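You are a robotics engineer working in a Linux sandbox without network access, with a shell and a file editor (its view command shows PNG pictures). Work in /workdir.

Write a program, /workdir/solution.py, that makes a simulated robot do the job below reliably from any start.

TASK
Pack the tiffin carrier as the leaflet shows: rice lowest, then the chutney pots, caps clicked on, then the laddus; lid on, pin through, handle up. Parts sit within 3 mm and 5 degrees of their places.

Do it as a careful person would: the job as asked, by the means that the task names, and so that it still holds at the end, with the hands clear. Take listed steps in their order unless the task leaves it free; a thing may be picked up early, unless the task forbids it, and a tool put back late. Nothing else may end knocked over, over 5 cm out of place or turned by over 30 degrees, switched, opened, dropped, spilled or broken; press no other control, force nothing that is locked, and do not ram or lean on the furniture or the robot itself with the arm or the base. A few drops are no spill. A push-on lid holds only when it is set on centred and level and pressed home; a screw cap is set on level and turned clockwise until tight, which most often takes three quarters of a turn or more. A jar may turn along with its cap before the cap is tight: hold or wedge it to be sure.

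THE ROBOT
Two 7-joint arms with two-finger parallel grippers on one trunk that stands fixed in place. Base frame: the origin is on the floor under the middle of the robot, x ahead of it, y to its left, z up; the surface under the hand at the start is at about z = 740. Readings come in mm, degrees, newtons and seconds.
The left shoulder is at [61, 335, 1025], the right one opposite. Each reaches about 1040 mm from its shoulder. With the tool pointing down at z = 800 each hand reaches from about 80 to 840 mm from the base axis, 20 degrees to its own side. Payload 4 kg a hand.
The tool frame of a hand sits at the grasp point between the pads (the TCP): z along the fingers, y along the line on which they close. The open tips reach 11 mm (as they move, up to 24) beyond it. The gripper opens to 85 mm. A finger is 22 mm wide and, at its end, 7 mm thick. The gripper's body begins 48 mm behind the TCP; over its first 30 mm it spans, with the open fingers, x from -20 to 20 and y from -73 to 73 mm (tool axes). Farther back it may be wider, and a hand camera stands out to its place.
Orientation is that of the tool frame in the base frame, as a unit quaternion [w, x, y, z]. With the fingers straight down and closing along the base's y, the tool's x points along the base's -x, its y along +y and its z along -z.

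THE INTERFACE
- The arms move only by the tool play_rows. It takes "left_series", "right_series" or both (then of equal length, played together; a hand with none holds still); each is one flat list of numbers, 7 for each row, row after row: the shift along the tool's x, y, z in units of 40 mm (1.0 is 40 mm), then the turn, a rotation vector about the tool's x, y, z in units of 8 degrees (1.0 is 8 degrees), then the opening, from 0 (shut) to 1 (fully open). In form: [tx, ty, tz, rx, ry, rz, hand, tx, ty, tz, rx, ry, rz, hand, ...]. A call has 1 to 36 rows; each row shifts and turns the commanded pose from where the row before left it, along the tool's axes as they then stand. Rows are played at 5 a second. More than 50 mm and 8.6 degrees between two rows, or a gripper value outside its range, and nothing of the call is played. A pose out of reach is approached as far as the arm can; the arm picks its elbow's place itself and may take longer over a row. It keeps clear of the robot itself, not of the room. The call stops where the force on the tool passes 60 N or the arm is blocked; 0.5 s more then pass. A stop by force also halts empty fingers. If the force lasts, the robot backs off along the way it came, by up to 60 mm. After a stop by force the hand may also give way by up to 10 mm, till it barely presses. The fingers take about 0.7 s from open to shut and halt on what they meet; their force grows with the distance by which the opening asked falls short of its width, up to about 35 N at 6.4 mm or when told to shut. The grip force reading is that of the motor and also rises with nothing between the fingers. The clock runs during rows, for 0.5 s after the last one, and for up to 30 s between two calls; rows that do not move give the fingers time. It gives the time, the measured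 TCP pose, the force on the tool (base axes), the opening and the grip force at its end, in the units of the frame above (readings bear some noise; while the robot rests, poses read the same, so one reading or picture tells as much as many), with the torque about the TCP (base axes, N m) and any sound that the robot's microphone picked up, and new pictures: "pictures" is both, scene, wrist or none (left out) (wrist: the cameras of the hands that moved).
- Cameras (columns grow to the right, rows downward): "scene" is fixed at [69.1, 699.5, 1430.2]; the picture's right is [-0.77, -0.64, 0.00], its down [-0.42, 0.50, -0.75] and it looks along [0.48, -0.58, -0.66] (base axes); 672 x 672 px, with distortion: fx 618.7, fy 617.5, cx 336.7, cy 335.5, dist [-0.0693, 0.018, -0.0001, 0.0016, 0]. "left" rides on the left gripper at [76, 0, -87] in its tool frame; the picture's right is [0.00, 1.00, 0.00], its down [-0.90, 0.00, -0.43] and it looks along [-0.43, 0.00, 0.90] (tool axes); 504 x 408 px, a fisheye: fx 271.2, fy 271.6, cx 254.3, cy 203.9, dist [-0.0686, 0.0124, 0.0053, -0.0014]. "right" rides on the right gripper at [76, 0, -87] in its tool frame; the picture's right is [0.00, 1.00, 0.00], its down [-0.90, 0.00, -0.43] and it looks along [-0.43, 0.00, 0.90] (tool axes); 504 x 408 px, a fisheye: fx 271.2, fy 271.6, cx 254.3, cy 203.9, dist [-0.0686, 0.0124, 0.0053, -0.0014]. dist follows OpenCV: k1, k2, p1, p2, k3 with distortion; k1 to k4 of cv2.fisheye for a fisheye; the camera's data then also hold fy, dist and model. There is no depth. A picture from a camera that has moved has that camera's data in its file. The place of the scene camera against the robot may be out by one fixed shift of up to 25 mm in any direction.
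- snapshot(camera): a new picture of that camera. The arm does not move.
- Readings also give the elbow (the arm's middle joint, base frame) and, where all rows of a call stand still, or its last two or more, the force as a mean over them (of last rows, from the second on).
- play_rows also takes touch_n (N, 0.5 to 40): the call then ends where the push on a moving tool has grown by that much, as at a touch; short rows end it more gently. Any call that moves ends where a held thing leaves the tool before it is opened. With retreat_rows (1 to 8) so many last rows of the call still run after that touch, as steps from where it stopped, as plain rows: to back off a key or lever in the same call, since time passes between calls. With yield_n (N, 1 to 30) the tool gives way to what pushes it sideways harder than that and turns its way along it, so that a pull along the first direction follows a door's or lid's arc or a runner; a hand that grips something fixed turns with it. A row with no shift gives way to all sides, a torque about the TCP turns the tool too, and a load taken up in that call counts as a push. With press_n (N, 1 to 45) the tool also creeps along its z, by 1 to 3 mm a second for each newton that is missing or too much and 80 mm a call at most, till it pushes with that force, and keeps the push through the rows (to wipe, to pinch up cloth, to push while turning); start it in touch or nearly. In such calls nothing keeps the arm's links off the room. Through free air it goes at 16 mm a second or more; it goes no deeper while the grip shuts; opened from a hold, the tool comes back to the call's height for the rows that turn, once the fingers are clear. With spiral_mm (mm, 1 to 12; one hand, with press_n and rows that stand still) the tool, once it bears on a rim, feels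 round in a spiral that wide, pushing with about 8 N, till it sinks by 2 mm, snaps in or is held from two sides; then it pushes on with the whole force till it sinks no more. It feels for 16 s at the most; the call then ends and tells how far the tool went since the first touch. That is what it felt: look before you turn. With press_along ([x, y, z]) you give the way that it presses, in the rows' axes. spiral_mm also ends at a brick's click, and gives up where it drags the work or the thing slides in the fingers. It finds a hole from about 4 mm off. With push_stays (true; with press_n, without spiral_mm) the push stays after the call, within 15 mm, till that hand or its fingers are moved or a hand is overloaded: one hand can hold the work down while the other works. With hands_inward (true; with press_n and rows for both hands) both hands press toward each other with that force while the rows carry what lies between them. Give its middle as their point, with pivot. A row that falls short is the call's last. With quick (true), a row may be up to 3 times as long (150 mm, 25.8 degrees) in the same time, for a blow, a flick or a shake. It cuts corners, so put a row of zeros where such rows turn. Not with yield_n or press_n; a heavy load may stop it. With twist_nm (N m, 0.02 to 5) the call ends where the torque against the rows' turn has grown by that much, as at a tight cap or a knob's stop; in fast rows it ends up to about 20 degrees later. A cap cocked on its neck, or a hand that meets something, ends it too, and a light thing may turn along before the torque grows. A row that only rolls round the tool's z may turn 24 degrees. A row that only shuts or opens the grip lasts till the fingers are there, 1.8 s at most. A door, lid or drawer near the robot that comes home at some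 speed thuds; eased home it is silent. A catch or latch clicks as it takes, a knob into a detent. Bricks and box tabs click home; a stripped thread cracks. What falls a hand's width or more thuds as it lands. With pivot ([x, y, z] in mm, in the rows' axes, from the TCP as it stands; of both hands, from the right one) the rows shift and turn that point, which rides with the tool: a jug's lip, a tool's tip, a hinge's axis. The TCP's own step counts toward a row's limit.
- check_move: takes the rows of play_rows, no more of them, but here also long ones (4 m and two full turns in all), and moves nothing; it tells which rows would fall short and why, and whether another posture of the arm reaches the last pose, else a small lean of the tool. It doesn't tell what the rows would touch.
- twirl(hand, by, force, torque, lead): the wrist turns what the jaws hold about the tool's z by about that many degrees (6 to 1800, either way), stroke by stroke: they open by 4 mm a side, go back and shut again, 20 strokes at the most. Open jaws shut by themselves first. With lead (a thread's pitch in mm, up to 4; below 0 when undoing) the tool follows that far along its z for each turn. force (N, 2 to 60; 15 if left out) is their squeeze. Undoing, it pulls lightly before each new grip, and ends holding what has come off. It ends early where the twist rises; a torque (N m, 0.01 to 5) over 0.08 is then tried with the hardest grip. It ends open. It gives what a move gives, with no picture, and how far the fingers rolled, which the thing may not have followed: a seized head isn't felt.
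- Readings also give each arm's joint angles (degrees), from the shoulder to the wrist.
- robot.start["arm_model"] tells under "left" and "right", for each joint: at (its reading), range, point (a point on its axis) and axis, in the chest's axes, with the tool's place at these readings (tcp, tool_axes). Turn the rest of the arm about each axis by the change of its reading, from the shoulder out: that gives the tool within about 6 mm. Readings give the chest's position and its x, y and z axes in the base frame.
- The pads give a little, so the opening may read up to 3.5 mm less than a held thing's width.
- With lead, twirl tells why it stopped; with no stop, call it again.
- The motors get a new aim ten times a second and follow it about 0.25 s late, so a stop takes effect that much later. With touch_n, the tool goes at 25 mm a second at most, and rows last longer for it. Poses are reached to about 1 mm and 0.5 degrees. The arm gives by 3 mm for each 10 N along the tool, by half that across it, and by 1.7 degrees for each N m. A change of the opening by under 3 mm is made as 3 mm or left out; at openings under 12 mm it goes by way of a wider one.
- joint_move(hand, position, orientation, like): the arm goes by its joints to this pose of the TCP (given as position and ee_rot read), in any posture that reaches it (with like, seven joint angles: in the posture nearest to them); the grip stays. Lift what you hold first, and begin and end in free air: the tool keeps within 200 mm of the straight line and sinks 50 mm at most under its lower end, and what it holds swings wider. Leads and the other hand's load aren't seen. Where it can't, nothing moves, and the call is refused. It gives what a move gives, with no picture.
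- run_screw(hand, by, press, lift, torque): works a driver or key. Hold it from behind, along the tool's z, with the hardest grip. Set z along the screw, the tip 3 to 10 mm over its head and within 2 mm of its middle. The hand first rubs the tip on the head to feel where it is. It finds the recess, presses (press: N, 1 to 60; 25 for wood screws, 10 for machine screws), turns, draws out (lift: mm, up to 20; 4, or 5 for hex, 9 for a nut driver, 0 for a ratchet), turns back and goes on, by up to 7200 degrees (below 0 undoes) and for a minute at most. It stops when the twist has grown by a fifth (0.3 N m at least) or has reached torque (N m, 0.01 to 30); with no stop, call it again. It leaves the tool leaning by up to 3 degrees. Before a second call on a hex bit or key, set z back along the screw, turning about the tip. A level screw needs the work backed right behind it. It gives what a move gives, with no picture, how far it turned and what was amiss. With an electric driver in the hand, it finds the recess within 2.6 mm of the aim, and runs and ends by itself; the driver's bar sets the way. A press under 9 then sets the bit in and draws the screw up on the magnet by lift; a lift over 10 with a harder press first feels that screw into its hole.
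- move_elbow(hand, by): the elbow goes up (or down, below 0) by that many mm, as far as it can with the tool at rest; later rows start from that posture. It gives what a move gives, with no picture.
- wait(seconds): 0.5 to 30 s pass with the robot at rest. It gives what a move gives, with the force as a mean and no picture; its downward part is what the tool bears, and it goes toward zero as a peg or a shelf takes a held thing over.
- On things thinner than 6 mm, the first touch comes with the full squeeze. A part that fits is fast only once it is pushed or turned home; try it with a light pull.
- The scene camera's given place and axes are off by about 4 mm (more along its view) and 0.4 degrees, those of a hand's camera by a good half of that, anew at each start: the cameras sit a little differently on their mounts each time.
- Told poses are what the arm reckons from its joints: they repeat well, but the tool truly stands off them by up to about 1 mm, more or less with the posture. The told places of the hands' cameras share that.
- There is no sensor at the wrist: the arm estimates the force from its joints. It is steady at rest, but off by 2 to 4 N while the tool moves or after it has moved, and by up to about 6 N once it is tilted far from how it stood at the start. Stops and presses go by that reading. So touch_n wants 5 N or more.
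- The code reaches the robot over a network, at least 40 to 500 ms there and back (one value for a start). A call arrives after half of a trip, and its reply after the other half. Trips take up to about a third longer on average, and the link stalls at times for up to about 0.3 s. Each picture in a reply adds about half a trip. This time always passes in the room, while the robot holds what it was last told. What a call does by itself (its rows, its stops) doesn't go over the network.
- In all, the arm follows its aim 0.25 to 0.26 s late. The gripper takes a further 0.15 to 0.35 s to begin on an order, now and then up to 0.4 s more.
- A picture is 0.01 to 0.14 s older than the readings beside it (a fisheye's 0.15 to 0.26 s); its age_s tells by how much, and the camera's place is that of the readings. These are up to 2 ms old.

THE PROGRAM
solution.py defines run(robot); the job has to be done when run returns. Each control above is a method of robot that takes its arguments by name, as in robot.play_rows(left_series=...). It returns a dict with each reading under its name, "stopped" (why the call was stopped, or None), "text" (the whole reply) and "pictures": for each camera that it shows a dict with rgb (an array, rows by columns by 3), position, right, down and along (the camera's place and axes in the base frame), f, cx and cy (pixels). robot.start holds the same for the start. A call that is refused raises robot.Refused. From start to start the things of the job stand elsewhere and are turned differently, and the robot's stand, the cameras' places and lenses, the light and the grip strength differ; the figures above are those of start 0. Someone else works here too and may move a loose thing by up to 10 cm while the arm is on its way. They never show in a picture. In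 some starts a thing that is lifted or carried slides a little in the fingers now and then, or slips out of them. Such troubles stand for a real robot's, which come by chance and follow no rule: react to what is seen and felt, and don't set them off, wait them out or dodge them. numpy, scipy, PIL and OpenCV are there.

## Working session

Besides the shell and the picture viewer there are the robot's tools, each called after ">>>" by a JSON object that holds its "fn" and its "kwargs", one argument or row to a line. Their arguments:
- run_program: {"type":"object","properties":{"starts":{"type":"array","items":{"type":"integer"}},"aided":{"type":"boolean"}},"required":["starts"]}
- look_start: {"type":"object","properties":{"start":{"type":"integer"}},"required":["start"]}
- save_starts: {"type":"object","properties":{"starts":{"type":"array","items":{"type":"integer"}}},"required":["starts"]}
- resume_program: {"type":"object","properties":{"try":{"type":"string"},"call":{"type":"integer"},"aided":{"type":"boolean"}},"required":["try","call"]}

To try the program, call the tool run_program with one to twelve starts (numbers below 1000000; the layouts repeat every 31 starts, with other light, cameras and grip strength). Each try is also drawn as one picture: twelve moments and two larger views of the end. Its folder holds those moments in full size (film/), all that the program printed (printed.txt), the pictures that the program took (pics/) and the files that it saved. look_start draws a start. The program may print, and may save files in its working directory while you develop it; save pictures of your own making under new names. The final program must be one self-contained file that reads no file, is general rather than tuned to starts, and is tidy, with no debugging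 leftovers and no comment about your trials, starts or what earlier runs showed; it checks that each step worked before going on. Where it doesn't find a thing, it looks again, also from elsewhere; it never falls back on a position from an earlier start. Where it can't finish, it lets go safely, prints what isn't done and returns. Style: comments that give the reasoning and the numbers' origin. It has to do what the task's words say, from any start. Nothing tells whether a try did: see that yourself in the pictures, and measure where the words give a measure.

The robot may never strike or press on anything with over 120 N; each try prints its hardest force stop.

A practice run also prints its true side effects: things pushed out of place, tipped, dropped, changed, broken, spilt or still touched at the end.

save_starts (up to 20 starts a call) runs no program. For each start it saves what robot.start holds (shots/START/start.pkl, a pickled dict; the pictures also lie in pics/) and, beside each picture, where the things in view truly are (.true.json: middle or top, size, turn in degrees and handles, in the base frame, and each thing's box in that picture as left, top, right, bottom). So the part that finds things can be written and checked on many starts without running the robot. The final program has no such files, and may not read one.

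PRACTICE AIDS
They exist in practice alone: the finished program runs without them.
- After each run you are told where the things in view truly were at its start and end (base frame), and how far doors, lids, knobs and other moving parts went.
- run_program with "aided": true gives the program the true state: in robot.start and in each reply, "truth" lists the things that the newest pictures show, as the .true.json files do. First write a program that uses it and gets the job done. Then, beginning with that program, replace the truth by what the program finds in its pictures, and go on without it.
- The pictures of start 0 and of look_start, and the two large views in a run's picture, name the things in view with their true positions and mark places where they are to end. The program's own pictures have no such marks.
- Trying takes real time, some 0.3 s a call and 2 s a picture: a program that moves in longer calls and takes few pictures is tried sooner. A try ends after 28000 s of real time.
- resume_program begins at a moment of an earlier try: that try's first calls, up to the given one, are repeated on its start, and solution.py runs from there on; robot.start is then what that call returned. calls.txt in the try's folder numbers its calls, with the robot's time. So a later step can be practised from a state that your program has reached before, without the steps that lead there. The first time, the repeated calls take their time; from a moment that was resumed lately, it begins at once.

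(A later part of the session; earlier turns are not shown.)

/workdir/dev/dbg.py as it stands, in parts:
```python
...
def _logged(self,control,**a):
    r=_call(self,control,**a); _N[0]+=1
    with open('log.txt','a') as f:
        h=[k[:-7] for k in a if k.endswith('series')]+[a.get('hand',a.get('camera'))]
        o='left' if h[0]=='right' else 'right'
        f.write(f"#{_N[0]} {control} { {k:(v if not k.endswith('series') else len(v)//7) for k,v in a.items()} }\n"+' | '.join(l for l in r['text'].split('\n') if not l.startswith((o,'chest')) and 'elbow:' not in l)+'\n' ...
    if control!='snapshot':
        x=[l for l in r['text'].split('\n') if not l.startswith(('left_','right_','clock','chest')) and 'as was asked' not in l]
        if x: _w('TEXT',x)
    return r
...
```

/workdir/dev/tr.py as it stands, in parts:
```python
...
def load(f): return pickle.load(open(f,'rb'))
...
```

>>> {"fn": "run_program", "kwargs": {
  "starts": [0,26],
  "aided": true
}}

```text
start 0: the program ran to its end; ended at 931 s after 376 calls; force stops 0; side effects: none; picture: runs/023_start0/film.png
truly, at the start (base frame, mm): tiffin frame middle [541.0, 25.0, 843.0], turned -68.0 degrees; rice tier middle [484.0, 221.0, 767.0], turned -100.0 degrees; tiffin tier middle [650.0, 235.0, 767.0], turned -90.0 degrees; tiffin tier middle [650.0, 405.0, 767.0], turned -90.0 degrees; chutney pot middle [433.0, -400.0, 755.0], turned -136.0 degrees; chutney pot middle [593.0, -144.0, 755.0], turned 180.0 degrees; chutney pot middle [602.0, -240.0, 755.0], turned -132.0 degrees; laddu middle [423.0, -117.0, 759.0], turned -32.0 degrees; laddu middle [511.0, -195.0, 759.0], turned 76.0 degrees; laddu middle [575.0, -357.0, 759.0], turned 78.0 degrees; laddu middle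 [503.0, -298.0, 759.0], turned 54.0 degrees; tiffin lid middle [469.0, 425.0, 755.0], turned -46.0 degrees; locking pin middle [832.0, -250.0, 746.0], turned 166.0 degrees; blue pot cap middle [694.0, -82.0, 745.0], turned 152.0 degrees; blue pot cap middle [378.0, 46.0, 745.0], turned 14.0 degrees; blue pot cap middle [426.0, -266.0, 745.0], turned 156.0 degrees
truly, at the end (base frame, mm): tiffin frame middle [541.0, 25.0, 843.0], turned -68.0 degrees; rice tier middle [542.0, 24.0, 770.0], turned -146.0 degrees; tiffin tier middle [543.0, 25.0, 820.0], turned 10.0 degrees; tiffin tier middle [650.0, 405.0, 767.0], turned -90.0 degrees; chutney pot middle [577.0, 38.0, 814.0], turned 149.0 degrees; chutney pot middle [558.0, -86.0, 755.0], turned -88.0 degrees; chutney pot middle [602.0, -240.0, 755.0], turned -132.0 degrees; laddu middle [423.0, -117.0, 759.0], turned -32.0 degrees; laddu middle [511.0, -195.0, 759.0], turned 76.0 degrees; laddu middle [575.0, -357.0, 759.0], turned 78.0 degrees; laddu middle [503.0, -298.0, 759.0], turned 54.0 degrees; tiffin lid middle [469.0, 425.0, 755.0], turned -46.0 degrees; locking pin middle [832.0, -250.0, 746.0], turned 166.0 degrees; blue pot cap middle [694.0, -82.0, 745.0], turned 152.0 degrees; blue pot cap middle [378.0, 46.0, 745.0], turned 14.0 degrees
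something is in the way of the tier; looking again
the tier does not come to rest at its height
the tier does not come to rest at its height
the tier does not come to rest at its height
the tier can't be put down; looking again
the tier does not come to rest at its height
the tier does not come to rest at its height
the tier does not come to rest at its height
the tier can't be put down; looking again
the tier does not come to rest at its height
the tier does not come to rest at its height
the tier does not come to rest at its height
the tier can't be put down; looking again
the tier does not come to rest at its height
the tier does not come to rest at its height
the tier does not come to rest at its height
the tier can't be put down; looking again
the tier does not come to rest at its height
the right arm was stopped: stopped in row 7 (right hand): the held thing left the tool; the commanded pose is now the measured one; looking again
not found: red pot; looking again
the right arm was stopped: out of reach; looking again
the right arm was stopped: out of reach; looking again
the right arm was stopped: out of reach; looking again
Not done: red pot, white pot, cap, cap, cap, tier, laddu, laddu, laddu, laddu, lid, pin, handle
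ric1.4 tie2.0 gre2.3 real 803s

start 26: the program ran to its end; ended at 1083 s after 376 calls; force stops 0; side effects: none; picture: runs/023_start26/film.png
truly, at the start (base frame, mm): tiffin frame middle [558.0, -83.0, 843.0], turned 127.0 degrees; rice tier middle [485.0, 143.0, 767.0], turned -87.0 degrees; tiffin tier middle [655.0, 136.0, 767.0], turned -87.0 degrees; tiffin tier middle [658.0, 345.0, 767.0], turned -67.0 degrees; chutney pot middle [711.0, -399.0, 755.0], turned 153.0 degrees; chutney pot middle [598.0, -577.0, 755.0], turned 111.0 degrees; chutney pot middle [406.0, -397.0, 755.0], turned -39.0 degrees; laddu middle [599.0, -251.0, 759.0], turned 43.0 degrees; laddu middle [756.0, -22.0, 759.0], turned 33.0 degrees; laddu middle [565.0, -388.0, 759.0], turned -89.0 degrees; laddu middle [452.0, -275.0, 759.0], turned 121.0 degrees; tiffin lid middle [467.0, 330.0, 755.0], turned -89.0 degrees; locking pin middle [850.0, -175.0, 746.0], turned 113.0 degrees; blue pot cap middle [403.0, -133.0, 745.0], turned -102.0 degrees; blue pot cap middle [525.0, -282.0, 745.0], turned 83.0 degrees; blue pot cap middle [510.0, -498.0, 745.0], turned 151.0 degrees
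truly, at the end (base frame, mm): tiffin frame middle [570.0, -41.0, 843.0], turned -86.0 degrees; rice tier middle [570.0, -39.0, 770.0], turned 31.0 degrees; tiffin tier middle [570.0, -39.0, 820.0], turned -90.0 degrees; tiffin tier middle [658.0, 345.0, 767.0], turned -67.0 degrees; chutney pot middle [606.0, -37.0, 814.0], turned 96.0 degrees; chutney pot middle [598.0, -577.0, 755.0], turned 111.0 degrees; chutney pot middle [406.0, -397.0, 755.0], turned -39.0 degrees; laddu middle [599.0, -251.0, 759.0], turned 43.0 degrees; laddu middle [756.0, -22.0, 759.0], turned 33.0 degrees; laddu middle [565.0, -388.0, 759.0], turned -89.0 degrees; laddu middle [452.0, -275.0, 759.0], turned 121.0 degrees; tiffin lid middle [467.0, 330.0, 755.0], turned -89.0 degrees; locking pin middle [850.0, -175.0, 746.0], turned 113.0 degrees; blue pot cap middle [403.0, -133.0, 745.0], turned -102.0 degrees; blue pot cap middle [525.0, -282.0, 745.0], turned 83.0 degrees; blue pot cap middle [510.0, -498.0, 745.0], turned 151.0 degrees
truly, parts that move: tiffin handle turns from -100 (shut) to 0 (open) degrees: -100 at the start, -100 to -100 on the way, -100 at the end
the frame is no longer where it was; looking again
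the right arm was stopped: stopped in row 8 (right hand): the held thing left the tool; the commanded pose is now the measured one; looking again
the right arm was stopped: out of reach; looking again
the right arm was stopped: out of reach; looking again
the right arm was stopped: out of reach; looking again
the right arm was stopped: out of reach; looking again
the right arm was stopped: out of reach; looking again
the right arm was stopped: out of reach; looking again
the right arm was stopped: out of reach; looking again
the right arm was stopped: out of reach; looking again
Not done: red pot, white pot, cap, cap, cap, tier, laddu, laddu, laddu, laddu, lid, pin, handle
ric2.0 tie2.0 gre1.5 real 835s
```

```bash
cd /workdir && head -90 runs/023_start0/dev.txt | cut -c1-170; echo; grep -v "^#[0-9]* survey\|put_down" runs/023_start26/dev.txt | head -75 | cut -c1-170
```

```text
#1 TEXT ["right joints allow a turn about the tool's z of: [340.0, -50.0]"]
#3 TEXT ["left joints allow a turn about the tool's z of: [30.0, -330.0]"]
#4 put_down  t=12
#4 survey  t=12
#5 TEXT ["left joints allow a turn about the tool's z of: [170.0, -170.0]"]
#7 TEXT ["left joints allow a turn about the tool's z of: [210.0, -210.0]"]
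#9 TEXT ["left joints allow a turn about the tool's z of: [210.0, -210.0]"]
#11 TEXT ["left joints allow a turn about the tool's z of: [170.0, -180.0]"]
#13 TEXT ["left joints allow a turn about the tool's z of: [320.0, -80.0]"]
#15 TEXT ["left joints allow a turn about the tool's z of: [120.0, -280.0]"]
#17 TEXT ["left joints allow a turn about the tool's z of: [130.0, -260.0]"]
#18 TEXT ["right joints allow a turn about the tool's z of: [170.0, -170.0]"]
#20 TEXT ["right joints allow a turn about the tool's z of: [210.0, -210.0]"]
#22 TEXT ["right joints allow a turn about the tool's z of: [210.0, -210.0]"]
#24 TEXT ["right joints allow a turn about the tool's z of: [180.0, -170.0]"]
#26 TEXT ["right joints allow a turn about the tool's z of: [80.0, -320.0]"]
#28 TEXT ["right joints allow a turn about the tool's z of: [280.0, -120.0]"]
#30 TEXT ["right joints allow a turn about the tool's z of: [130.0, -310.0]"]
#31 TEXT ["right joints allow a turn about the tool's z of: [130.0, -310.0]"]
#33 TEXT ["right joints allow a turn about the tool's z of: [310.0, -130.0]"]
#34 TEXT ["right joints allow a turn about the tool's z of: [310.0, -130.0]"]
#36 TEXT ["right joints allow a turn about the tool's z of: [260.0, -130.0]"]
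#37 TEXT ["left joints allow a turn about the tool's z of: [130.0, -310.0]"]
#39 TEXT ["left joints allow a turn about the tool's z of: [300.0, -120.0]"]
#40 TEXT ["left joints allow a turn about the tool's z of: [310.0, -130.0]"]
#42 TEXT ["left joints allow a turn about the tool's z of: [130.0, -270.0]"]
#42 take rice tier right [483.9 221. ] lean0  t=128 real=87
#43 TEXT ["right joints allow a turn about the tool's z of: [290.0, -70.0]"]
#44   fit rice tier h282 s0.55 d[1.8 0.  0. ] e[ 1.7 -0.   0.5] 
#45 TEXT ["right joints allow a turn about the tool's z of: [310.0, -80.0]"]
#46   fit rice tier h114 s0.54 d[0.3 0.5 0. ] e[2.  0.4 0.5] 
#47 TEXT ["right joints allow a turn about the tool's z of: [310.0, -90.0]"]
#48   fit rice tier h54 s0.49 d[-0.1  0.6  0. ] e[1.9 1.  0.5] 
#49 TEXT ["right joints allow a turn about the tool's z of: [310.0, -90.0]"]
#49   close w4.0 f30.9 off[0.8 0.  0.8]
#50 TEXT ["right joints allow a turn about the tool's z of: [290.0, -70.0]"]
#50 pack rice tier t=147
#51 TEXT ["right joints allow a turn about the tool's z of: [270.0, -110.0]"]
#52   look load e[-0.5  1.1  1. ] tilt1 w4.0
#52   fit frame h280 s0.43 d[ 0.6 -0.4  0. ] e[0.4 0.1 0.5]/-0.6d 
#53 TEXT ["right joints allow a turn about the tool's z of: [270.0, -130.0]"]
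#54 TEXT ["right joints allow a turn about the tool's z of: [300.0, -130.0]"]
#55 TEXT ["right joints allow a turn about the tool's z of: [310.0, -130.0]"]
#56   look load e[-0.7  1.5  1. ] tilt1 w4.0
#57 TEXT ["right joints allow a turn about the tool's z of: [310.0, -130.0]"]
#58 TEXT ["right joints allow a turn about the tool's z of: [310.0, -130.0]"]
#59 TEXT ["right joints allow a turn about the tool's z of: [310.0, -130.0]"]
#59   set_down [-0.   0.3  0.6]
#60 TEXT ["right joints allow a turn about the tool's z of: [310.0, -130.0]"]
#61 TEXT ["right joints allow a turn about the tool's z of: [270.0, -130.0]"]
#62 TEXT ["right joints allow a turn about the tool's z of: [270.0, -100.0]"]
#63   fit frame h280 s0.39 d[ 0.3 -0.3  0. ] e[ 0.7 -0.3  0.5]/-0.4d 
#63   inspect TRUE rice tier off[1.3 0.6] foot0.4 tilt0
#63 take tier right [649.9 235.5] lean15  t=174 real=123
#64 TEXT ["right joints allow a turn about the tool's z of: [210.0, -140.0]"]
#65   fit tier h280 s0.57 d[ 0.8 -1.8  0. ] e[ 0.7 -1.3  0.5] 
#66 TEXT ["right joints allow a turn about the tool's z of: [210.0, -140.0]"]
#67   fit tier h114 s0.53 d[-0.4  0.7  0. ] e[ 0.4 -0.6  0.5] 
#68 TEXT ["right joints allow a turn about the tool's z of: [210.0, -150.0]"]
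#69   fit tier h53 s0.42 d[-0.7 -0.1  0. ] e[-0.3 -0.7  0.5] 
#70 TEXT ["right joints allow a turn about the tool's z of: [210.0, -150.0]"]
#70   close w3.6 f30.9 off[-0.1  0.  -0.5]
#71 TEXT ["right joints allow a turn about the tool's z of: [210.0, -150.0]"]
#71 pack tier t=189
#72 TEXT ["right joints allow a turn about the tool's z of: [260.0, -130.0]"]
#73   look load e[ 0.1 -0.1 -0.5] tilt2 w3.6
#73   fit frame h280 s0.36 d[ 3.8 -2.3  0. ] e[ 4.6 -2.6  0.5]/2.8d 
#74 TEXT ["right joints allow a turn about the tool's z of: [260.0, -150.0]"]
#75 TEXT ["right joints allow a turn about the tool's z of: [260.0, -150.0]"]
#76 TEXT ["right joints allow a turn about the tool's z of: [260.0, -150.0]"]
#77 TEXT ["right joints allow a turn about the tool's z of: [260.0, -150.0]"]
#77 TROUBLE something is in the way of the tier
#78 TEXT ["right joints allow a turn about the tool's z of: [260.0, -150.0]"]
#78 put_down  t=200
#78 leave tier t=200
#79 TEXT ["right joints allow a turn about the tool's z of: [80.0, -300.0]"]
#80   look load e[1.5 2.9 3.2] tilt9 w3.2
#81 TEXT ["right joints allow a turn about the tool's z of: [110.0, -310.0]"]
#82 TEXT ["right joints allow a turn about the tool's z of: [110.0, -320.0]"]
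#83 TEXT ["right joints allow a turn about the tool's z of: [110.0, -320.0]"]
#84 TEXT ["right joints allow a turn about the tool's z of: [110.0, -320.0]"]
#84 TROUBLE the tier does not come to rest at its height
#85 TEXT ["right joints allow a turn about the tool's z of: [80.0, -300.0]"]
#85 leave tier t=219
#86 TEXT ["right joints allow a turn about the tool's z of: [280.0, -110.0]"]
#87   look load e[ 0.3 -3.6  1.6] tilt9 w3.2
#88 TEXT ["right joints allow a turn about the tool's z of: [300.0, -110.0]"]
#89 TEXT ["right joints allow a turn about the tool's z of: [300.0, -110.0]"]
#90 TEXT ["right joints allow a turn about the tool's z of: [300.0, -110.0]"]
#91 TEXT ["right joints allow a turn about the tool's z of: [300.0, -110.0]"]

#1 TEXT ["right joints allow a turn about the tool's z of: [50.0, -350.0]"]
#3 TEXT ["left joints allow a turn about the tool's z of: [30.0, -320.0]"]
#5 TEXT ["left joints allow a turn about the tool's z of: [170.0, -170.0]"]
#7 TEXT ["left joints allow a turn about the tool's z of: [210.0, -210.0]"]
#9 TEXT ["left joints allow a turn about the tool's z of: [210.0, -210.0]"]
#11 TEXT ["left joints allow a turn about the tool's z of: [170.0, -180.0]"]
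#13 TEXT ["left joints allow a turn about the tool's z of: [320.0, -80.0]"]
#15 TEXT ["left joints allow a turn about the tool's z of: [120.0, -280.0]"]
#17 TEXT ["left joints allow a turn about the tool's z of: [130.0, -260.0]"]
#18 TEXT ["right joints allow a turn about the tool's z of: [170.0, -170.0]"]
#20 TEXT ["right joints allow a turn about the tool's z of: [210.0, -210.0]"]
#22 TEXT ["right joints allow a turn about the tool's z of: [210.0, -210.0]"]
#24 TEXT ["right joints allow a turn about the tool's z of: [170.0, -170.0]"]
#26 TEXT ["right joints allow a turn about the tool's z of: [80.0, -320.0]"]
#28 TEXT ["right joints allow a turn about the tool's z of: [280.0, -120.0]"]
#30 TEXT ["right joints allow a turn about the tool's z of: [130.0, -310.0]"]
#31 TEXT ["right joints allow a turn about the tool's z of: [130.0, -310.0]"]
#33 TEXT ["right joints allow a turn about the tool's z of: [310.0, -130.0]"]
#34 TEXT ["right joints allow a turn about the tool's z of: [310.0, -130.0]"]
#36 TEXT ["right joints allow a turn about the tool's z of: [270.0, -130.0]"]
#37 TEXT ["left joints allow a turn about the tool's z of: [130.0, -310.0]"]
#39 TEXT ["left joints allow a turn about the tool's z of: [310.0, -130.0]"]
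#40 TEXT ["left joints allow a turn about the tool's z of: [320.0, -130.0]"]
#42 TEXT ["left joints allow a turn about the tool's z of: [130.0, -270.0]"]
#42 take frame right [556.3 -82.7] lean0  t=146 real=92
#43 TEXT ["right joints allow a turn about the tool's z of: [200.0, -190.0]"]
#44   fit frame h271 s0.04 d[0. 0. 0.] e[-19.7 -56.7   0.5]/-6.5d FAIL
#44 TROUBLE the frame is no longer where it was
#45 TEXT ["right joints allow a turn about the tool's z of: [260.0, -130.0]"]
#46 TEXT ["left joints allow a turn about the tool's z of: [170.0, -180.0]"]
#48 TEXT ["left joints allow a turn about the tool's z of: [210.0, -210.0]"]
#50 TEXT ["left joints allow a turn about the tool's z of: [220.0, -210.0]"]
#52 TEXT ["left joints allow a turn about the tool's z of: [170.0, -250.0]"]
#54 TEXT ["left joints allow a turn about the tool's z of: [320.0, -80.0]"]
#56 TEXT ["left joints allow a turn about the tool's z of: [120.0, -280.0]"]
#58 TEXT ["left joints allow a turn about the tool's z of: [130.0, -260.0]"]
#59 TEXT ["right joints allow a turn about the tool's z of: [180.0, -170.0]"]
#61 TEXT ["right joints allow a turn about the tool's z of: [210.0, -210.0]"]
#63 TEXT ["right joints allow a turn about the tool's z of: [210.0, -220.0]"]
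#65 TEXT ["right joints allow a turn about the tool's z of: [250.0, -170.0]"]
#67 TEXT ["right joints allow a turn about the tool's z of: [70.0, -320.0]"]
#69 TEXT ["right joints allow a turn about the tool's z of: [270.0, -120.0]"]
#71 TEXT ["right joints allow a turn about the tool's z of: [260.0, -130.0]"]
#71 take frame left [574.6 -25. ] lean0  t=231 real=149
#72 TEXT ["left joints allow a turn about the tool's z of: [290.0, -100.0]"]
#73   fit frame h274 s0.36 d[ 1.2 -1.   0. ] e[-0.2 -0.   0.5]/0.6d 
#74 TEXT ["left joints allow a turn about the tool's z of: [290.0, -100.0]"]
#75   fit frame h260 s0.37 d[-0.3  0.   0. ] e[-0.5 -0.   0.5]/0.4d 
#76 TEXT ["left joints allow a turn about the tool's z of: [290.0, -130.0]"]
#77   fit frame h200 s0.35 d[0.2 0.  0. ] e[-0.3 -0.   0.5]/1.0d 
#78 TEXT ["left joints allow a turn about the tool's z of: [290.0, -130.0]"]
#78   close w2.9 f37.0 off[0.2 0.  0.4]
#79 TEXT ["left joints allow a turn about the tool's z of: [290.0, -100.0]"]
#79 leave frame t=248
#80 TEXT ["left joints allow a turn about the tool's z of: [50.0, -300.0]"]
#81   look load e[-0.1  1.1 -0.3]/0.6d tilt1 w2.9
#82 TEXT ["left joints allow a turn about the tool's z of: [50.0, -300.0]"]
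#83 TEXT ["left joints allow a turn about the tool's z of: [50.0, -300.0]"]
#84 TEXT ["left joints allow a turn about the tool's z of: [50.0, -310.0]"]
#85 TEXT ["left joints allow a turn about the tool's z of: [50.0, -310.0]"]
#85   set_down [-0.1 -0.2  0.2]
#86 TEXT ["left joints allow a turn about the tool's z of: [50.0, -310.0]"]
#87 TEXT ["left joints allow a turn about the tool's z of: [50.0, -300.0]"]
#88 TEXT ["left joints allow a turn about the tool's z of: [130.0, -260.0]"]
#88 take rice tier right [485.3 143.5] lean0  t=275 real=187
#89 TEXT ["right joints allow a turn about the tool's z of: [310.0, -70.0]"]
#90   fit rice tier h279 s0.55 d[-1.4  0.6  0. ] e[-1.2  1.   0.5] 
#91 TEXT ["right joints allow a turn about the tool's z of: [340.0, -80.0]"]
#92   fit rice tier h113 s0.52 d[0.9 0.6 0. ] e[-0.2  1.6  0.5] 
#93 TEXT ["right joints allow a turn about the tool's z of: [340.0, -80.0]"]
#94   fit rice tier h54 s0.43 d[0.2 0.6 0. ] e[0.  2.2 0.5] 
#95 TEXT ["right joints allow a turn about the tool's z of: [340.0, -80.0]"]
#95   close w4.0 f37.9 off[-0.2  0.   1. ]
#96 TEXT ["right joints allow a turn about the tool's z of: [330.0, -70.0]", 'stopped in row 8 (right hand): the held thing left the tool; the commanded pose is now the m
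#96 TROUBLE the right arm was stopped: stopped in row 8 (right hand): the held thing left the tool; the commanded pose is now the measured one
```

```bash
cd /workdir && sed -i "s/and 'as was asked' not in l\]/and 'as was asked' not in l and 'joints allow' not in l]/; s/and 'elbow:' not in l)/and 'elbow:' not in l and 'joints allow' not in l)/" dev/dbg.py; f(){ grep -v "TEXT \[\"[a-z]* joints allow[^']*\"\]$" $1 | sed 's/"[a-z]* joints allow[^"]*", //' | cut -c1-200; }; f runs/023_start0/dev.txt | sed -n '/take green/,$p' | head -50; echo; f runs/023_start26/dev.txt | sed -n '/^#96/,$p' | head -80
```

```text
#224 take green pot right [ 434.2 -400.3] lean15  t=560 real=488
#225 TEXT ["right joints allow a turn about the tool's z of: [290.0, -130.0]"]
#226   fit green pot h281 s0.65 d[ 0.4 -0.2  0. ] e[ 1.6 -0.6  0. ] 
#227 TEXT ["right joints allow a turn about the tool's z of: [350.0, -130.0]"]
#228   fit green pot h96 s0.59 d[-0.8  0.4  0. ] e[ 0.8 -0.2  0. ] 
#229 TEXT ["right joints allow a turn about the tool's z of: [350.0, -120.0]"]
#230   fit green pot h36 s0.52 d[-0.5  0.3  0. ] e[0.3 0.1 0. ] 
#231 TEXT ["right joints allow a turn about the tool's z of: [350.0, -120.0]"]
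#231   close w45.2 f34.6 off[0.8 0.  0. ]
#232 TEXT ["right joints allow a turn about the tool's z of: [290.0, -130.0]"]
#232 pack green pot t=576
#233 TEXT ["right joints allow a turn about the tool's z of: [200.0, -240.0]"]
#234   look load e[-0.5 -0.5  0.4] w45.2
#234   fit frame h280 s0.35 d[-0.7 -0.1  0. ] e[ 0.6 -0.2  0.5]/-0.3d 
#235 TEXT ["right joints allow a turn about the tool's z of: [190.0, -220.0]"]
#236 TEXT ["right joints allow a turn about the tool's z of: [200.0, -230.0]"]
#237   look load e[-1.1  0.4 -0.3] w45.2
#238 TEXT ["right joints allow a turn about the tool's z of: [200.0, -230.0]"]
#239 TEXT ["right joints allow a turn about the tool's z of: [200.0, -230.0]"]
#240 TEXT ["right joints allow a turn about the tool's z of: [200.0, -230.0]"]
#240   set_down [-0.4 -0.4  0.2]
#241 TEXT ["right joints allow a turn about the tool's z of: [200.0, -230.0]"]
#242 TEXT ["right joints allow a turn about the tool's z of: [180.0, -220.0]"]
#243 TEXT ["right joints allow a turn about the tool's z of: [200.0, -240.0]"]
#244   fit frame h280 s0.33 d[0.2 0.3 0. ] e[0.8 0.1 0.5]/-0.7d 
#244   fit green pot h280 s0.55 d[2.7 0.2 0. ] e[1.5 0.5 0. ] 
#244   inspect TRUE green pot off[1.4 1.7] foot0.0 tilt0
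#244 take red pot right [ 594.3 -145.3] lean15  t=601 real=527
#245 TEXT ["right joints allow a turn about the tool's z of: [290.0, -100.0]"]
#246   fit red pot h280 s0.65 d[0.7 0.2 0. ] e[ 1.9 -1.   0. ] 
#247 TEXT ["right joints allow a turn about the tool's z of: [310.0, -100.0]"]
#248   fit red pot h96 s0.62 d[-1.1  0.4  0. ] e[ 0.8 -0.7  0. ] 
#249 TEXT ["right joints allow a turn about the tool's z of: [310.0, -110.0]"]
#250   fit red pot h37 s0.54 d[0.1 0.  0. ] e[ 0.9 -0.7  0. ] 
#251 TEXT ["right joints allow a turn about the tool's z of: [310.0, -110.0]"]
#251   close w45.6 f34.3 off[-0.3  0.   0.4]
#252 TEXT ['stopped in row 7 (right hand): the held thing left the tool; the commanded pose is now the measured one']
#252 TROUBLE the right arm was stopped: stopped in row 7 (right hand): the held thing left the tool; the commanded pose is now the measured one
#252 put_down  t=616
#253 TEXT ["right joints allow a turn about the tool's z of: [300.0, -100.0]"]
#253 survey  t=618
#254 TEXT ["right joints allow a turn about the tool's z of: [260.0, -130.0]"]
#255 TEXT ["left joints allow a turn about the tool's z of: [170.0, -250.0]"]
#257 TEXT ["left joints allow a turn about the tool's z of: [220.0, -210.0]"]
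#259 TEXT ["left joints allow a turn about the tool's z of: [220.0, -210.0]"]
#261 TEXT ["left joints allow a turn about the tool's z of: [250.0, -170.0]"]
#263 TEXT ["left joints allow a turn about the tool's z of: [320.0, -70.0]"]
#265 TEXT ["left joints allow a turn about the tool's z of: [120.0, -270.0]"]
#267 TEXT ["left joints allow a turn about the tool's z of: [130.0, -260.0]"]
#268 TEXT ["right joints allow a turn about the tool's z of: [180.0, -170.0]"]

#96 TEXT ['stopped in row 8 (right hand): the held thing left the tool; the commanded pose is now the measured one']
#96 TROUBLE the right arm was stopped: stopped in row 8 (right hand): the held thing left the tool; the commanded pose is now the measured one
#96 put_down  t=294
#97 TEXT ["right joints allow a turn about the tool's z of: [330.0, -70.0]"]
#97 survey  t=295
#98 TEXT ["right joints allow a turn about the tool's z of: [260.0, -130.0]"]
#99 TEXT ["left joints allow a turn about the tool's z of: [170.0, -250.0]"]
#101 TEXT ["left joints allow a turn about the tool's z of: [220.0, -210.0]"]
#103 TEXT ["left joints allow a turn about the tool's z of: [220.0, -210.0]"]
#105 TEXT ["left joints allow a turn about the tool's z of: [170.0, -250.0]"]
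#107 TEXT ["left joints allow a turn about the tool's z of: [320.0, -70.0]"]
#109 TEXT ["left joints allow a turn about the tool's z of: [120.0, -270.0]"]
#111 TEXT ["left joints allow a turn about the tool's z of: [130.0, -260.0]"]
#112 TEXT ["right joints allow a turn about the tool's z of: [170.0, -250.0]"]
#114 TEXT ["right joints allow a turn about the tool's z of: [220.0, -150.0]"]
#116 TEXT ["right joints allow a turn about the tool's z of: [220.0, -170.0]"]
#118 TEXT ["right joints allow a turn about the tool's z of: [180.0, -250.0]"]
#120 TEXT ["right joints allow a turn about the tool's z of: [120.0, -260.0]"]
#122 TEXT ["right joints allow a turn about the tool's z of: [320.0, -60.0]"]
#123 take rice tier right [488.1  69.6] lean15 slant t=362 real=251
#124 TEXT ["right joints allow a turn about the tool's z of: [100.0, -250.0]"]
#125   fit rice tier h279 s0.47 d[-0.7 -1.7  0. ] e[-0.6  0.9 -1.5] tilt1 
#126 TEXT ["right joints allow a turn about the tool's z of: [120.0, -260.0]"]
#127   fit rice tier h113 s0.49 d[-1.6  0.   0. ] e[-2.2  0.9 -1.5] tilt1 
#128 TEXT ["right joints allow a turn about the tool's z of: [120.0, -260.0]"]
#129 TEXT ["right joints allow a turn about the tool's z of: [120.0, -260.0]"]
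#130   fit rice tier h57 s0.48 d[-0.5 -1.9  0. ] e[-3.7 -2.  -1.5] tilt1 
#131 TEXT ["right joints allow a turn about the tool's z of: [120.0, -260.0]"]
#131   close w3.6 f37.0 off[-1.4  0.   3.5]
#132 TEXT ["right joints allow a turn about the tool's z of: [110.0, -250.0]"]
#132 pack rice tier t=396
#133 TEXT ["right joints allow a turn about the tool's z of: [280.0, -100.0]"]
#134   look load e[-0.9 -1.4 -0.8] tilt1 w3.6
#134   fit frame h281 s0.38 d[-0.3 -0.8  0. ] e[-0.3  0.2  0.5]/-0.3d 
#135 TEXT ["right joints allow a turn about the tool's z of: [280.0, -100.0]"]
#136 TEXT ["right joints allow a turn about the tool's z of: [290.0, -90.0]"]
#137 TEXT ["right joints allow a turn about the tool's z of: [290.0, -90.0]"]
#138   look load e[-1.3 -1.6 -1.6] tilt1 w3.6
#139 TEXT ["right joints allow a turn about the tool's z of: [290.0, -90.0]"]
#140 TEXT ["right joints allow a turn about the tool's z of: [290.0, -90.0]"]
#141 TEXT ["right joints allow a turn about the tool's z of: [290.0, -90.0]"]
#141   set_down [-0.3  0.6  0.6]
#142 TEXT ["right joints allow a turn about the tool's z of: [290.0, -90.0]"]
#143 TEXT ["right joints allow a turn about the tool's z of: [280.0, -100.0]"]
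#144 TEXT ["right joints allow a turn about the tool's z of: [280.0, -100.0]"]
#145   fit frame h280 s0.40 d[0.  1.3 0. ] e[-0.3  1.5  0.5]/-1.0d 
#145   inspect TRUE rice tier off[-2.   0.1] foot0.4 tilt0
#145 take tier right [656.  136.8] lean0  t=428 real=295
#146 TEXT ["right joints allow a turn about the tool's z of: [250.0, -100.0]"]
#147   fit tier h280 s0.58 d[-1.1 -0.5  0. ] e[-0.1  0.3  0.5] 
#148 TEXT ["right joints allow a turn about the tool's z of: [260.0, -100.0]"]
#149   fit tier h114 s0.45 d[ 0.7 -0.9  0. ] e[ 0.6 -0.6  0.5] 
#150 TEXT ["right joints allow a turn about the tool's z of: [260.0, -100.0]"]
#151   fit tier h54 s0.39 d[ 1.4 -0.5  0. ] e[ 2.  -1.1  0.5] 
#152 TEXT ["right joints allow a turn about the tool's z of: [260.0, -100.0]"]
#152   close w4.0 f36.9 off[-0.4  0.   0.4]
#153 TEXT ["right joints allow a turn about the tool's z of: [250.0, -100.0]"]
#153 pack tier t=445
#154 TEXT ["right joints allow a turn about the tool's z of: [290.0, -80.0]"]
#155   look load e[-0.5 -0.1  0.6] w4.0
#155   fit frame h281 s0.40 d[-0.3  0.7  0. ] e[-0.6  2.3  0.5]/-0.6d 
#156 TEXT ["right joints allow a turn about the tool's z of: [290.0, -90.0]"]
#157 TEXT ["right joints allow a turn about the tool's z of: [300.0, -90.0]"]
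#158   look load e[-0.5 -0.  -0.1] w4.0
#159 TEXT ["right joints allow a turn about the tool's z of: [300.0, -90.0]"]
#160 TEXT ["right joints allow a turn about the tool's z of: [300.0, -90.0]"]
#161 TEXT ["right joints allow a turn about the tool's z of: [300.0, -90.0]"]
#161   set_down [0.  0.3 0.4]
#162 TEXT ["right joints allow a turn about the tool's z of: [300.0, -90.0]"]
#163 TEXT ["right joints allow a turn about the tool's z of: [290.0, -90.0]"]
#164 TEXT ["right joints allow a turn about the tool's z of: [290.0, -80.0]"]
#165   fit frame h280 s0.37 d[ 0.  -0.3  0. ] e[-0.6  1.9  0.5]/-0.5d 
#165   inspect TRUE tier off[-2.   0.1] foot0.4 tilt0
#165 take green pot right [ 710.2 -397. ] lean6  t=472 real=335
#166 TEXT ["right joints allow a turn about the tool's z of: [80.0, -260.0]"]
#167   fit green pot h278 s0.62 d[ 1.4 -0.7  0. ] e[0.6 1.3 0. ] 
#168 TEXT ["right joints allow a turn about the tool's z of: [90.0, -250.0]"]
#169   fit green pot h95 s0.59 d[-0.7  0.2  0. ] e[-0.   1.5  0. ] 
#170 TEXT ["right joints allow a turn about the tool's z of: [90.0, -250.0]"]
#171   fit green pot h37 s0.52 d[0.2 0.7 0. ] e[0.1 2.2 0. ] 
```

```bash
cd /workdir && f(){ grep -v 'TEXT \["[a-z]* joints allow.*\]"\]$' $1 | sed 's/"[a-z]* joints allow[^"]*", //' | cut -c1-330; }; f runs/023_start0/dev.txt | sed -n '/^#253/,$p' | head -12; f runs/023_start26/dev.txt | sed -n '/^#180/,$p' | head -22; grep -A1 "^#96 \|^#95 " runs/023_start26/log.txt | cut -c1-420;  grep -A1 "^#252 " runs/023_start0/log.txt | cut -c1-420; grep -m2 -B3 "out of reach" runs/023_start26/log.txt | cut -c1-800
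```

```text
#253 survey  t=618
#331 TROUBLE not found: red pot
#331 put_down  t=813
#331 survey  t=813
#374 TEXT ['right hand out of reach, approached as far as the arm can: row 9 (row 9: joint 1 at its end (1 is at the shoulder); short by 10.0 mm and 0.0 degrees)', "right joints allow a turn about the tool's z of: [210.0, -130.0]"]
#374 TROUBLE the right arm was stopped: out of reach
#374 put_down  t=929
#374 survey  t=929
#375 TEXT ['right hand out of reach, approached as far as the arm can: row 2 (row 2: joint 1 at its end (1 is at the shoulder); short by 7.0 mm and 2.0 degrees)', "right joints allow a turn about the tool's z of: [220.0, -130.0]"]
#375 TROUBLE the right arm was stopped: out of reach
#375 put_down  t=930
#375 survey  t=930
#95 play_rows {'right_series': 3}
clock: 291.3 | right_position: [485.3, 77.2, 794.6] | right_ee_rot: [-0.001, 0.004, 1.0, 0.001] | right_force: [-0.5, -3.2, 2.9] | right_mean force: [0.18, -1.97, 3.15] | right_torque: [0.29, -0.01, -0.05] | right_grip_width: 4.0 | right_finger_force: 37.9 | right_joint angles: [16.3, 70.9, -68.7, 71.6, 64.5, 77.1, 98.3] | right joints allow a turn about the tool's z of: [340.0, -80.0]
#96 play_rows {'right_series': 13}
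clock: 293.7 | right_position: [485.0, 77.9, 934.9] | right_ee_rot: [0.0, 0.003, 1.0, 0.001] | right_force: [1.8, -1.2, -0.1] | right_torque: [0.17, 0.16, -0.02] | right_grip_width: 0.0 | right_finger_force: 31.5 | right_joint angles: [17.8, 60.8, -73.4, 61.8, 56.8, 90.6, 104.2] | right joints allow a turn about the tool's z of: [330.0, -70.0] | stopped in row 8 (right hand): the held thing left the tool; the command
#252 play_rows {'right_series': 14}
clock: 616.3 | right_position: [594.9, -147.8, 905.9] | right_ee_rot: [-0.112, 0.499, 0.857, 0.065] | right_force: [-0.2, 0.7, 1.1] | right_torque: [0.01, -0.05, -0.03] | right_grip_width: 0.0 | right_finger_force: 6.7 | right_joint angles: [-11.8, 54.9, -53.3, 66.7, 27.1, 75.6, 85.8] | right joints allow a turn about the tool's z of: [300.0, -100.0] | stopped in row 7 (right hand): the held thing left the tool; the 
#186 snapshot {'camera': 'right'}
taken
#187 play_rows {'right_series': 20}
clock: 533.2 | right_position: [608.0, -469.2, 1019.9] | right_ee_rot: [-0.065, 0.677, 0.73, 0.062] | right_force: [1.9, -0.2, -0.1] | right_torque: [-0.03, 0.36, 0.15] | right_grip_width: 64.3 | right_finger_force: 0.0 | right_joint angles: [-175.4, -60.4, -87.8, 52.7, -73.3, 117.4, 144.2] | right hand out of reach, approached as far as the arm can: row 15 (row 15: joint 1, 6 at its end (1 is at the shoulder); short by 24.0 mm and 5.0 degrees) | right joints allow a turn about the tool's z of: [320.0, -30.0]
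--
#213 snapshot {'camera': 'right'}
taken
#214 play_rows {'right_series': 12}
clock: 610.5 | right_position: [584.3, -493.7, 1026.1] | right_ee_rot: [-0.054, 0.755, 0.65, 0.067] | right_force: [-0.9, -0.8, -1.2] | right_torque: [0.06, -0.01, -0.02] | right_grip_width: 64.3 | right_finger_force: 0.0 | right_joint angles: [-175.3, -60.1, -83.4, 59.2, -73.5, 117.4, 139.1] | right hand out of reach, approached as far as the arm can: row 7 (row 7: joint 1, 6 at its end (1 is at the shoulder); short by 8.0 mm and 1.0 degrees) | right joints allow a turn about the tool's z of: [310.0, -30.0]
```

View /workdir/runs/023_start0/film.png

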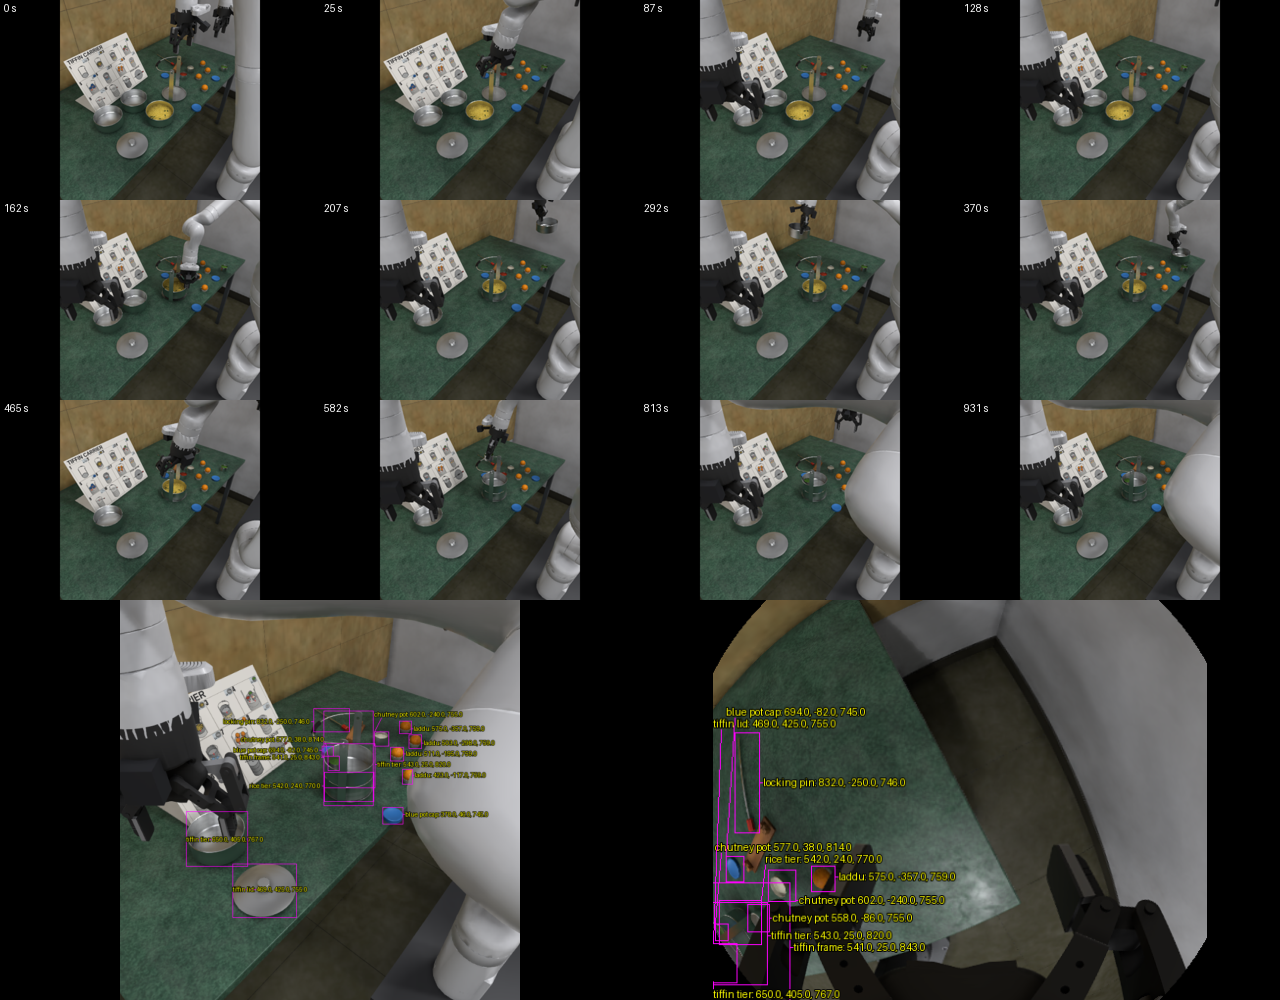

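```bash
cd /workdir && grep -B1 "right_joint angles" runs/023_start26/log.txt | grep -v "^--" | paste - - | sed 's/ play_rows.*right_position://; s/| right_ee_rot.*joint angles://; s/| right joints.*//' | awk 'NR<=22 || (NR>24 && NR<42) || (NR>62 && NR%3==0 && NR<110)' | cut -c1-110; python3 - <<'E'
import pickle,glob
last=None
for f in sorted(glob.glob('/workdir/runs/023_start0/v*.pkl')):
    if int(f[-7:-4])<250: continue
    d=pickle.load(open(f,'rb')); p=[(t['centre'],t['tilt']) for t in d['truth'] if t['name']=='chutney pot' and -200<t['centre'][1]<0]
    if p!=last: print(f[-8:],d['hand'],d['p'].round(),p)
    last=p
E
```

```text
#1 [439.0, -355.3, 1130.1]  [51.1, 16.6, 75.6, 82.9, -16.2, 92.6, -156.8] 
#2 joint_move {'hand': 'right', 'position': [366.3177772475912, -587.1150438746157, 1130.0], 'orientation': [0
#18 [412.3, -472.4, 1040.5]  [-25.3, -2.6, -2.5, 113.8, -1.1, 48.6, 1.5] 
#20 [615.7, -554.5, 1039.3]  [-25.8, 26.8, -6.0, 76.3, 3.7, 57.1, -2.3] 
#22 [633.0, -145.0, 1038.7]  [6.3, 28.2, -19.3, 75.8, 12.6, 57.6, -9.0] 
#24 [420.6, -212.6, 1040.3]  [-3.9, -2.2, -20.7, 113.3, -1.4, 48.8, 2.0] 
#26 [560.3, -330.5, 1039.5]  [-2.2, 27.1, -3.2, 72.3, 1.4, 80.8, -101.2] 
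#28 [560.6, -330.3, 1039.8]  [-26.4, 34.5, -48.8, 71.3, 25.1, 84.7, 81.0] 
#30 [483.7, -625.6, 961.6]  [-32.0, 31.9, 5.0, 78.7, -2.7, 69.6, -87.6] 
#31 [483.0, -624.5, 849.5]  [-32.5, 39.2, 3.9, 88.3, -3.0, 52.6, -87.3] 
#33 [482.7, -624.4, 986.2]  [-55.0, 35.3, -36.0, 75.4, 20.6, 75.7, 74.3] 
#34 [482.8, -624.8, 849.3]  [-53.3, 43.6, -31.2, 87.5, 25.5, 56.1, 69.8] 
#36 [366.9, -587.4, 1130.3]  [-66.9, 15.4, -36.9, 76.3, 9.0, 91.7, 81.3] 
#43 [612.1, -133.4, 1010.6]  [5.5, 44.4, -34.9, 53.3, 23.8, 88.1, 3.6] 
#45 [365.9, -587.1, 1130.4]  [-68.8, 15.4, -39.3, 76.6, 9.7, 91.4, 80.4] 
#59 [411.4, -472.5, 1040.0]  [-61.8, -2.3, -37.2, 113.3, -3.2, 48.4, 4.2] 
#61 [617.2, -554.6, 1038.8]  [-43.5, 31.6, -37.4, 75.0, 25.0, 60.7, -17.1] 
#63 [631.4, -145.1, 1039.9]  [-7.6, 33.4, -45.6, 75.3, 31.0, 61.9, -21.6] 
#65 [422.0, -213.4, 1040.7]  [-44.7, -2.4, -58.6, 112.4, -4.7, 49.1, 6.3] 
#67 [560.4, -329.2, 1039.7]  [-16.6, 29.6, -28.7, 71.8, 13.8, 81.7, -110.7] 
#69 [560.1, -329.3, 1039.6]  [-33.9, 45.4, -75.7, 71.0, 43.7, 93.6, 67.3] 
#71 [366.1, -587.0, 1129.9]  [-87.0, 29.6, -81.6, 76.3, 29.7, 97.8, 61.1] 
#93 [485.1, 77.9, 794.3]  [16.4, 71.0, -68.8, 71.5, 64.6, 77.2, 98.8] 
#95 [485.3, 77.2, 794.6]  [16.3, 70.9, -68.7, 71.6, 64.5, 77.1, 98.3] 
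#96 [485.0, 77.9, 934.9]  [17.8, 60.8, -73.4, 61.8, 56.8, 90.6, 104.2] 
#97 [484.9, 77.9, 934.9]  [17.9, 60.8, -73.4, 61.7, 56.7, 90.6, 104.3] 
#98 [366.8, -587.9, 1129.4]  [-86.2, 29.2, -79.8, 75.8, 28.8, 97.8, 61.9] 
#112 [412.5, -472.7, 1040.1]  [-125.0, 4.5, -104.3, 112.6, 6.0, 48.3, -3.8] 
#114 [616.4, -554.6, 1039.3]  [-172.6, -36.2, -120.9, 75.3, -40.3, 67.3, 29.4] 
#116 [629.5, -143.8, 1039.5]  [-135.3, -33.8, -128.1, 75.4, -34.3, 64.7, 25.8] 
#118 [421.4, -213.2, 1039.3]  [-100.7, 2.4, -117.0, 112.6, 1.7, 48.5, 1.3] 
#120 [559.7, -331.0, 1040.7]  [-147.7, -41.2, -107.7, 71.3, -39.1, 93.0, -67.7] 
#122 [559.7, -330.3, 1040.4]  [-158.4, -31.5, -136.5, 71.8, -21.3, 84.6, 119.4] 
#124 [477.6, 159.7, 1018.8]  [-111.2, -59.7, -108.8, 30.6, -44.0, 102.8, -70.5] 
#126 [515.1, 131.5, 853.4]  [-107.0, -69.0, -109.1, 54.2, -49.1, 80.0, -60.3] 
#128 [523.1, 123.5, 807.4]  [-107.6, -72.5, -110.3, 56.2, -51.1, 76.1, -58.9] 
#129 [523.6, 123.3, 796.9]  [-107.3, -73.2, -110.4, 57.2, -51.8, 74.6, -58.7] 
#131 [523.4, 125.5, 797.0]  [-107.3, -73.2, -110.5, 57.0, -51.9, 74.6, -58.8] 
#132 [478.3, 156.9, 1016.8]  [-109.6, -59.7, -106.2, 34.0, -45.4, 101.0, -68.9] 
#162 [504.5, -56.0, 847.0]  [-126.4, -46.8, -136.5, 85.9, -34.7, 61.5, 102.8] 
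#166 [709.0, -397.5, 1018.4]  [-175.4, -63.7, -87.7, 30.2, -84.4, 113.5, -93.6] 
#172 [711.1, -399.3, 777.7]  [-165.8, -82.6, -90.8, 56.9, -89.6, 94.7, -77.3] 
#175 [653.4, -34.4, 1020.3]  [-138.5, -57.7, -109.9, 34.2, -55.1, 100.0, 175.4] 
#180 [603.2, -37.6, 844.7]  [-134.7, -52.8, -142.6, 69.6, -30.4, 61.7, 175.5] 
#183 [604.6, -36.4, 835.8]  [-135.8, -52.8, -144.8, 70.5, -30.0, 59.7, 175.0] 
#187 [608.0, -469.2, 1019.9]  [-175.4, -60.4, -87.8, 52.7, -73.3, 117.4, 144.2] | right hand out of reach, app
#204 [616.6, -554.6, 1038.8]  [-166.2, -58.0, -78.9, 74.9, -74.9, 93.1, 44.5] 
#210 [560.2, -330.7, 1039.5]  [-145.2, -52.3, -86.3, 71.3, -54.7, 104.1, -57.6] 
#215 [365.9, -586.9, 1130.5]  [-172.8, -35.3, -84.1, 76.2, -36.4, 104.5, 129.6] 
#233 [630.4, -144.9, 1040.3]  [-126.2, -59.1, -76.9, 75.2, -76.5, 94.4, 44.7] 
#239 [560.2, -329.4, 1039.7]  [-154.6, -33.8, -128.4, 71.5, -26.0, 86.4, 122.5] 
#256 [413.2, -472.5, 1040.6]  [-142.0, -50.4, -56.8, 112.3, -59.1, 91.0, 66.8] 
#262 [420.7, -212.2, 1039.6]  [-103.0, -52.2, -55.2, 112.9, -60.2, 93.1, 68.6] 
#268 [585.3, -493.0, 1027.8]  [-175.3, -59.3, -84.9, 58.5, -72.2, 116.7, 138.5] | right hand out of reach, app
#285 [616.7, -554.5, 1040.5]  [-166.6, -59.2, -76.9, 74.8, -76.7, 94.9, 44.7] 
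v250.pkl right [ 596. -148.  777.] [([593.0, -144.0, 755.0], 0)]
v256.pkl left [ 412.  472. 1040.] [([558.0, -86.0, 755.0], 180)]
```

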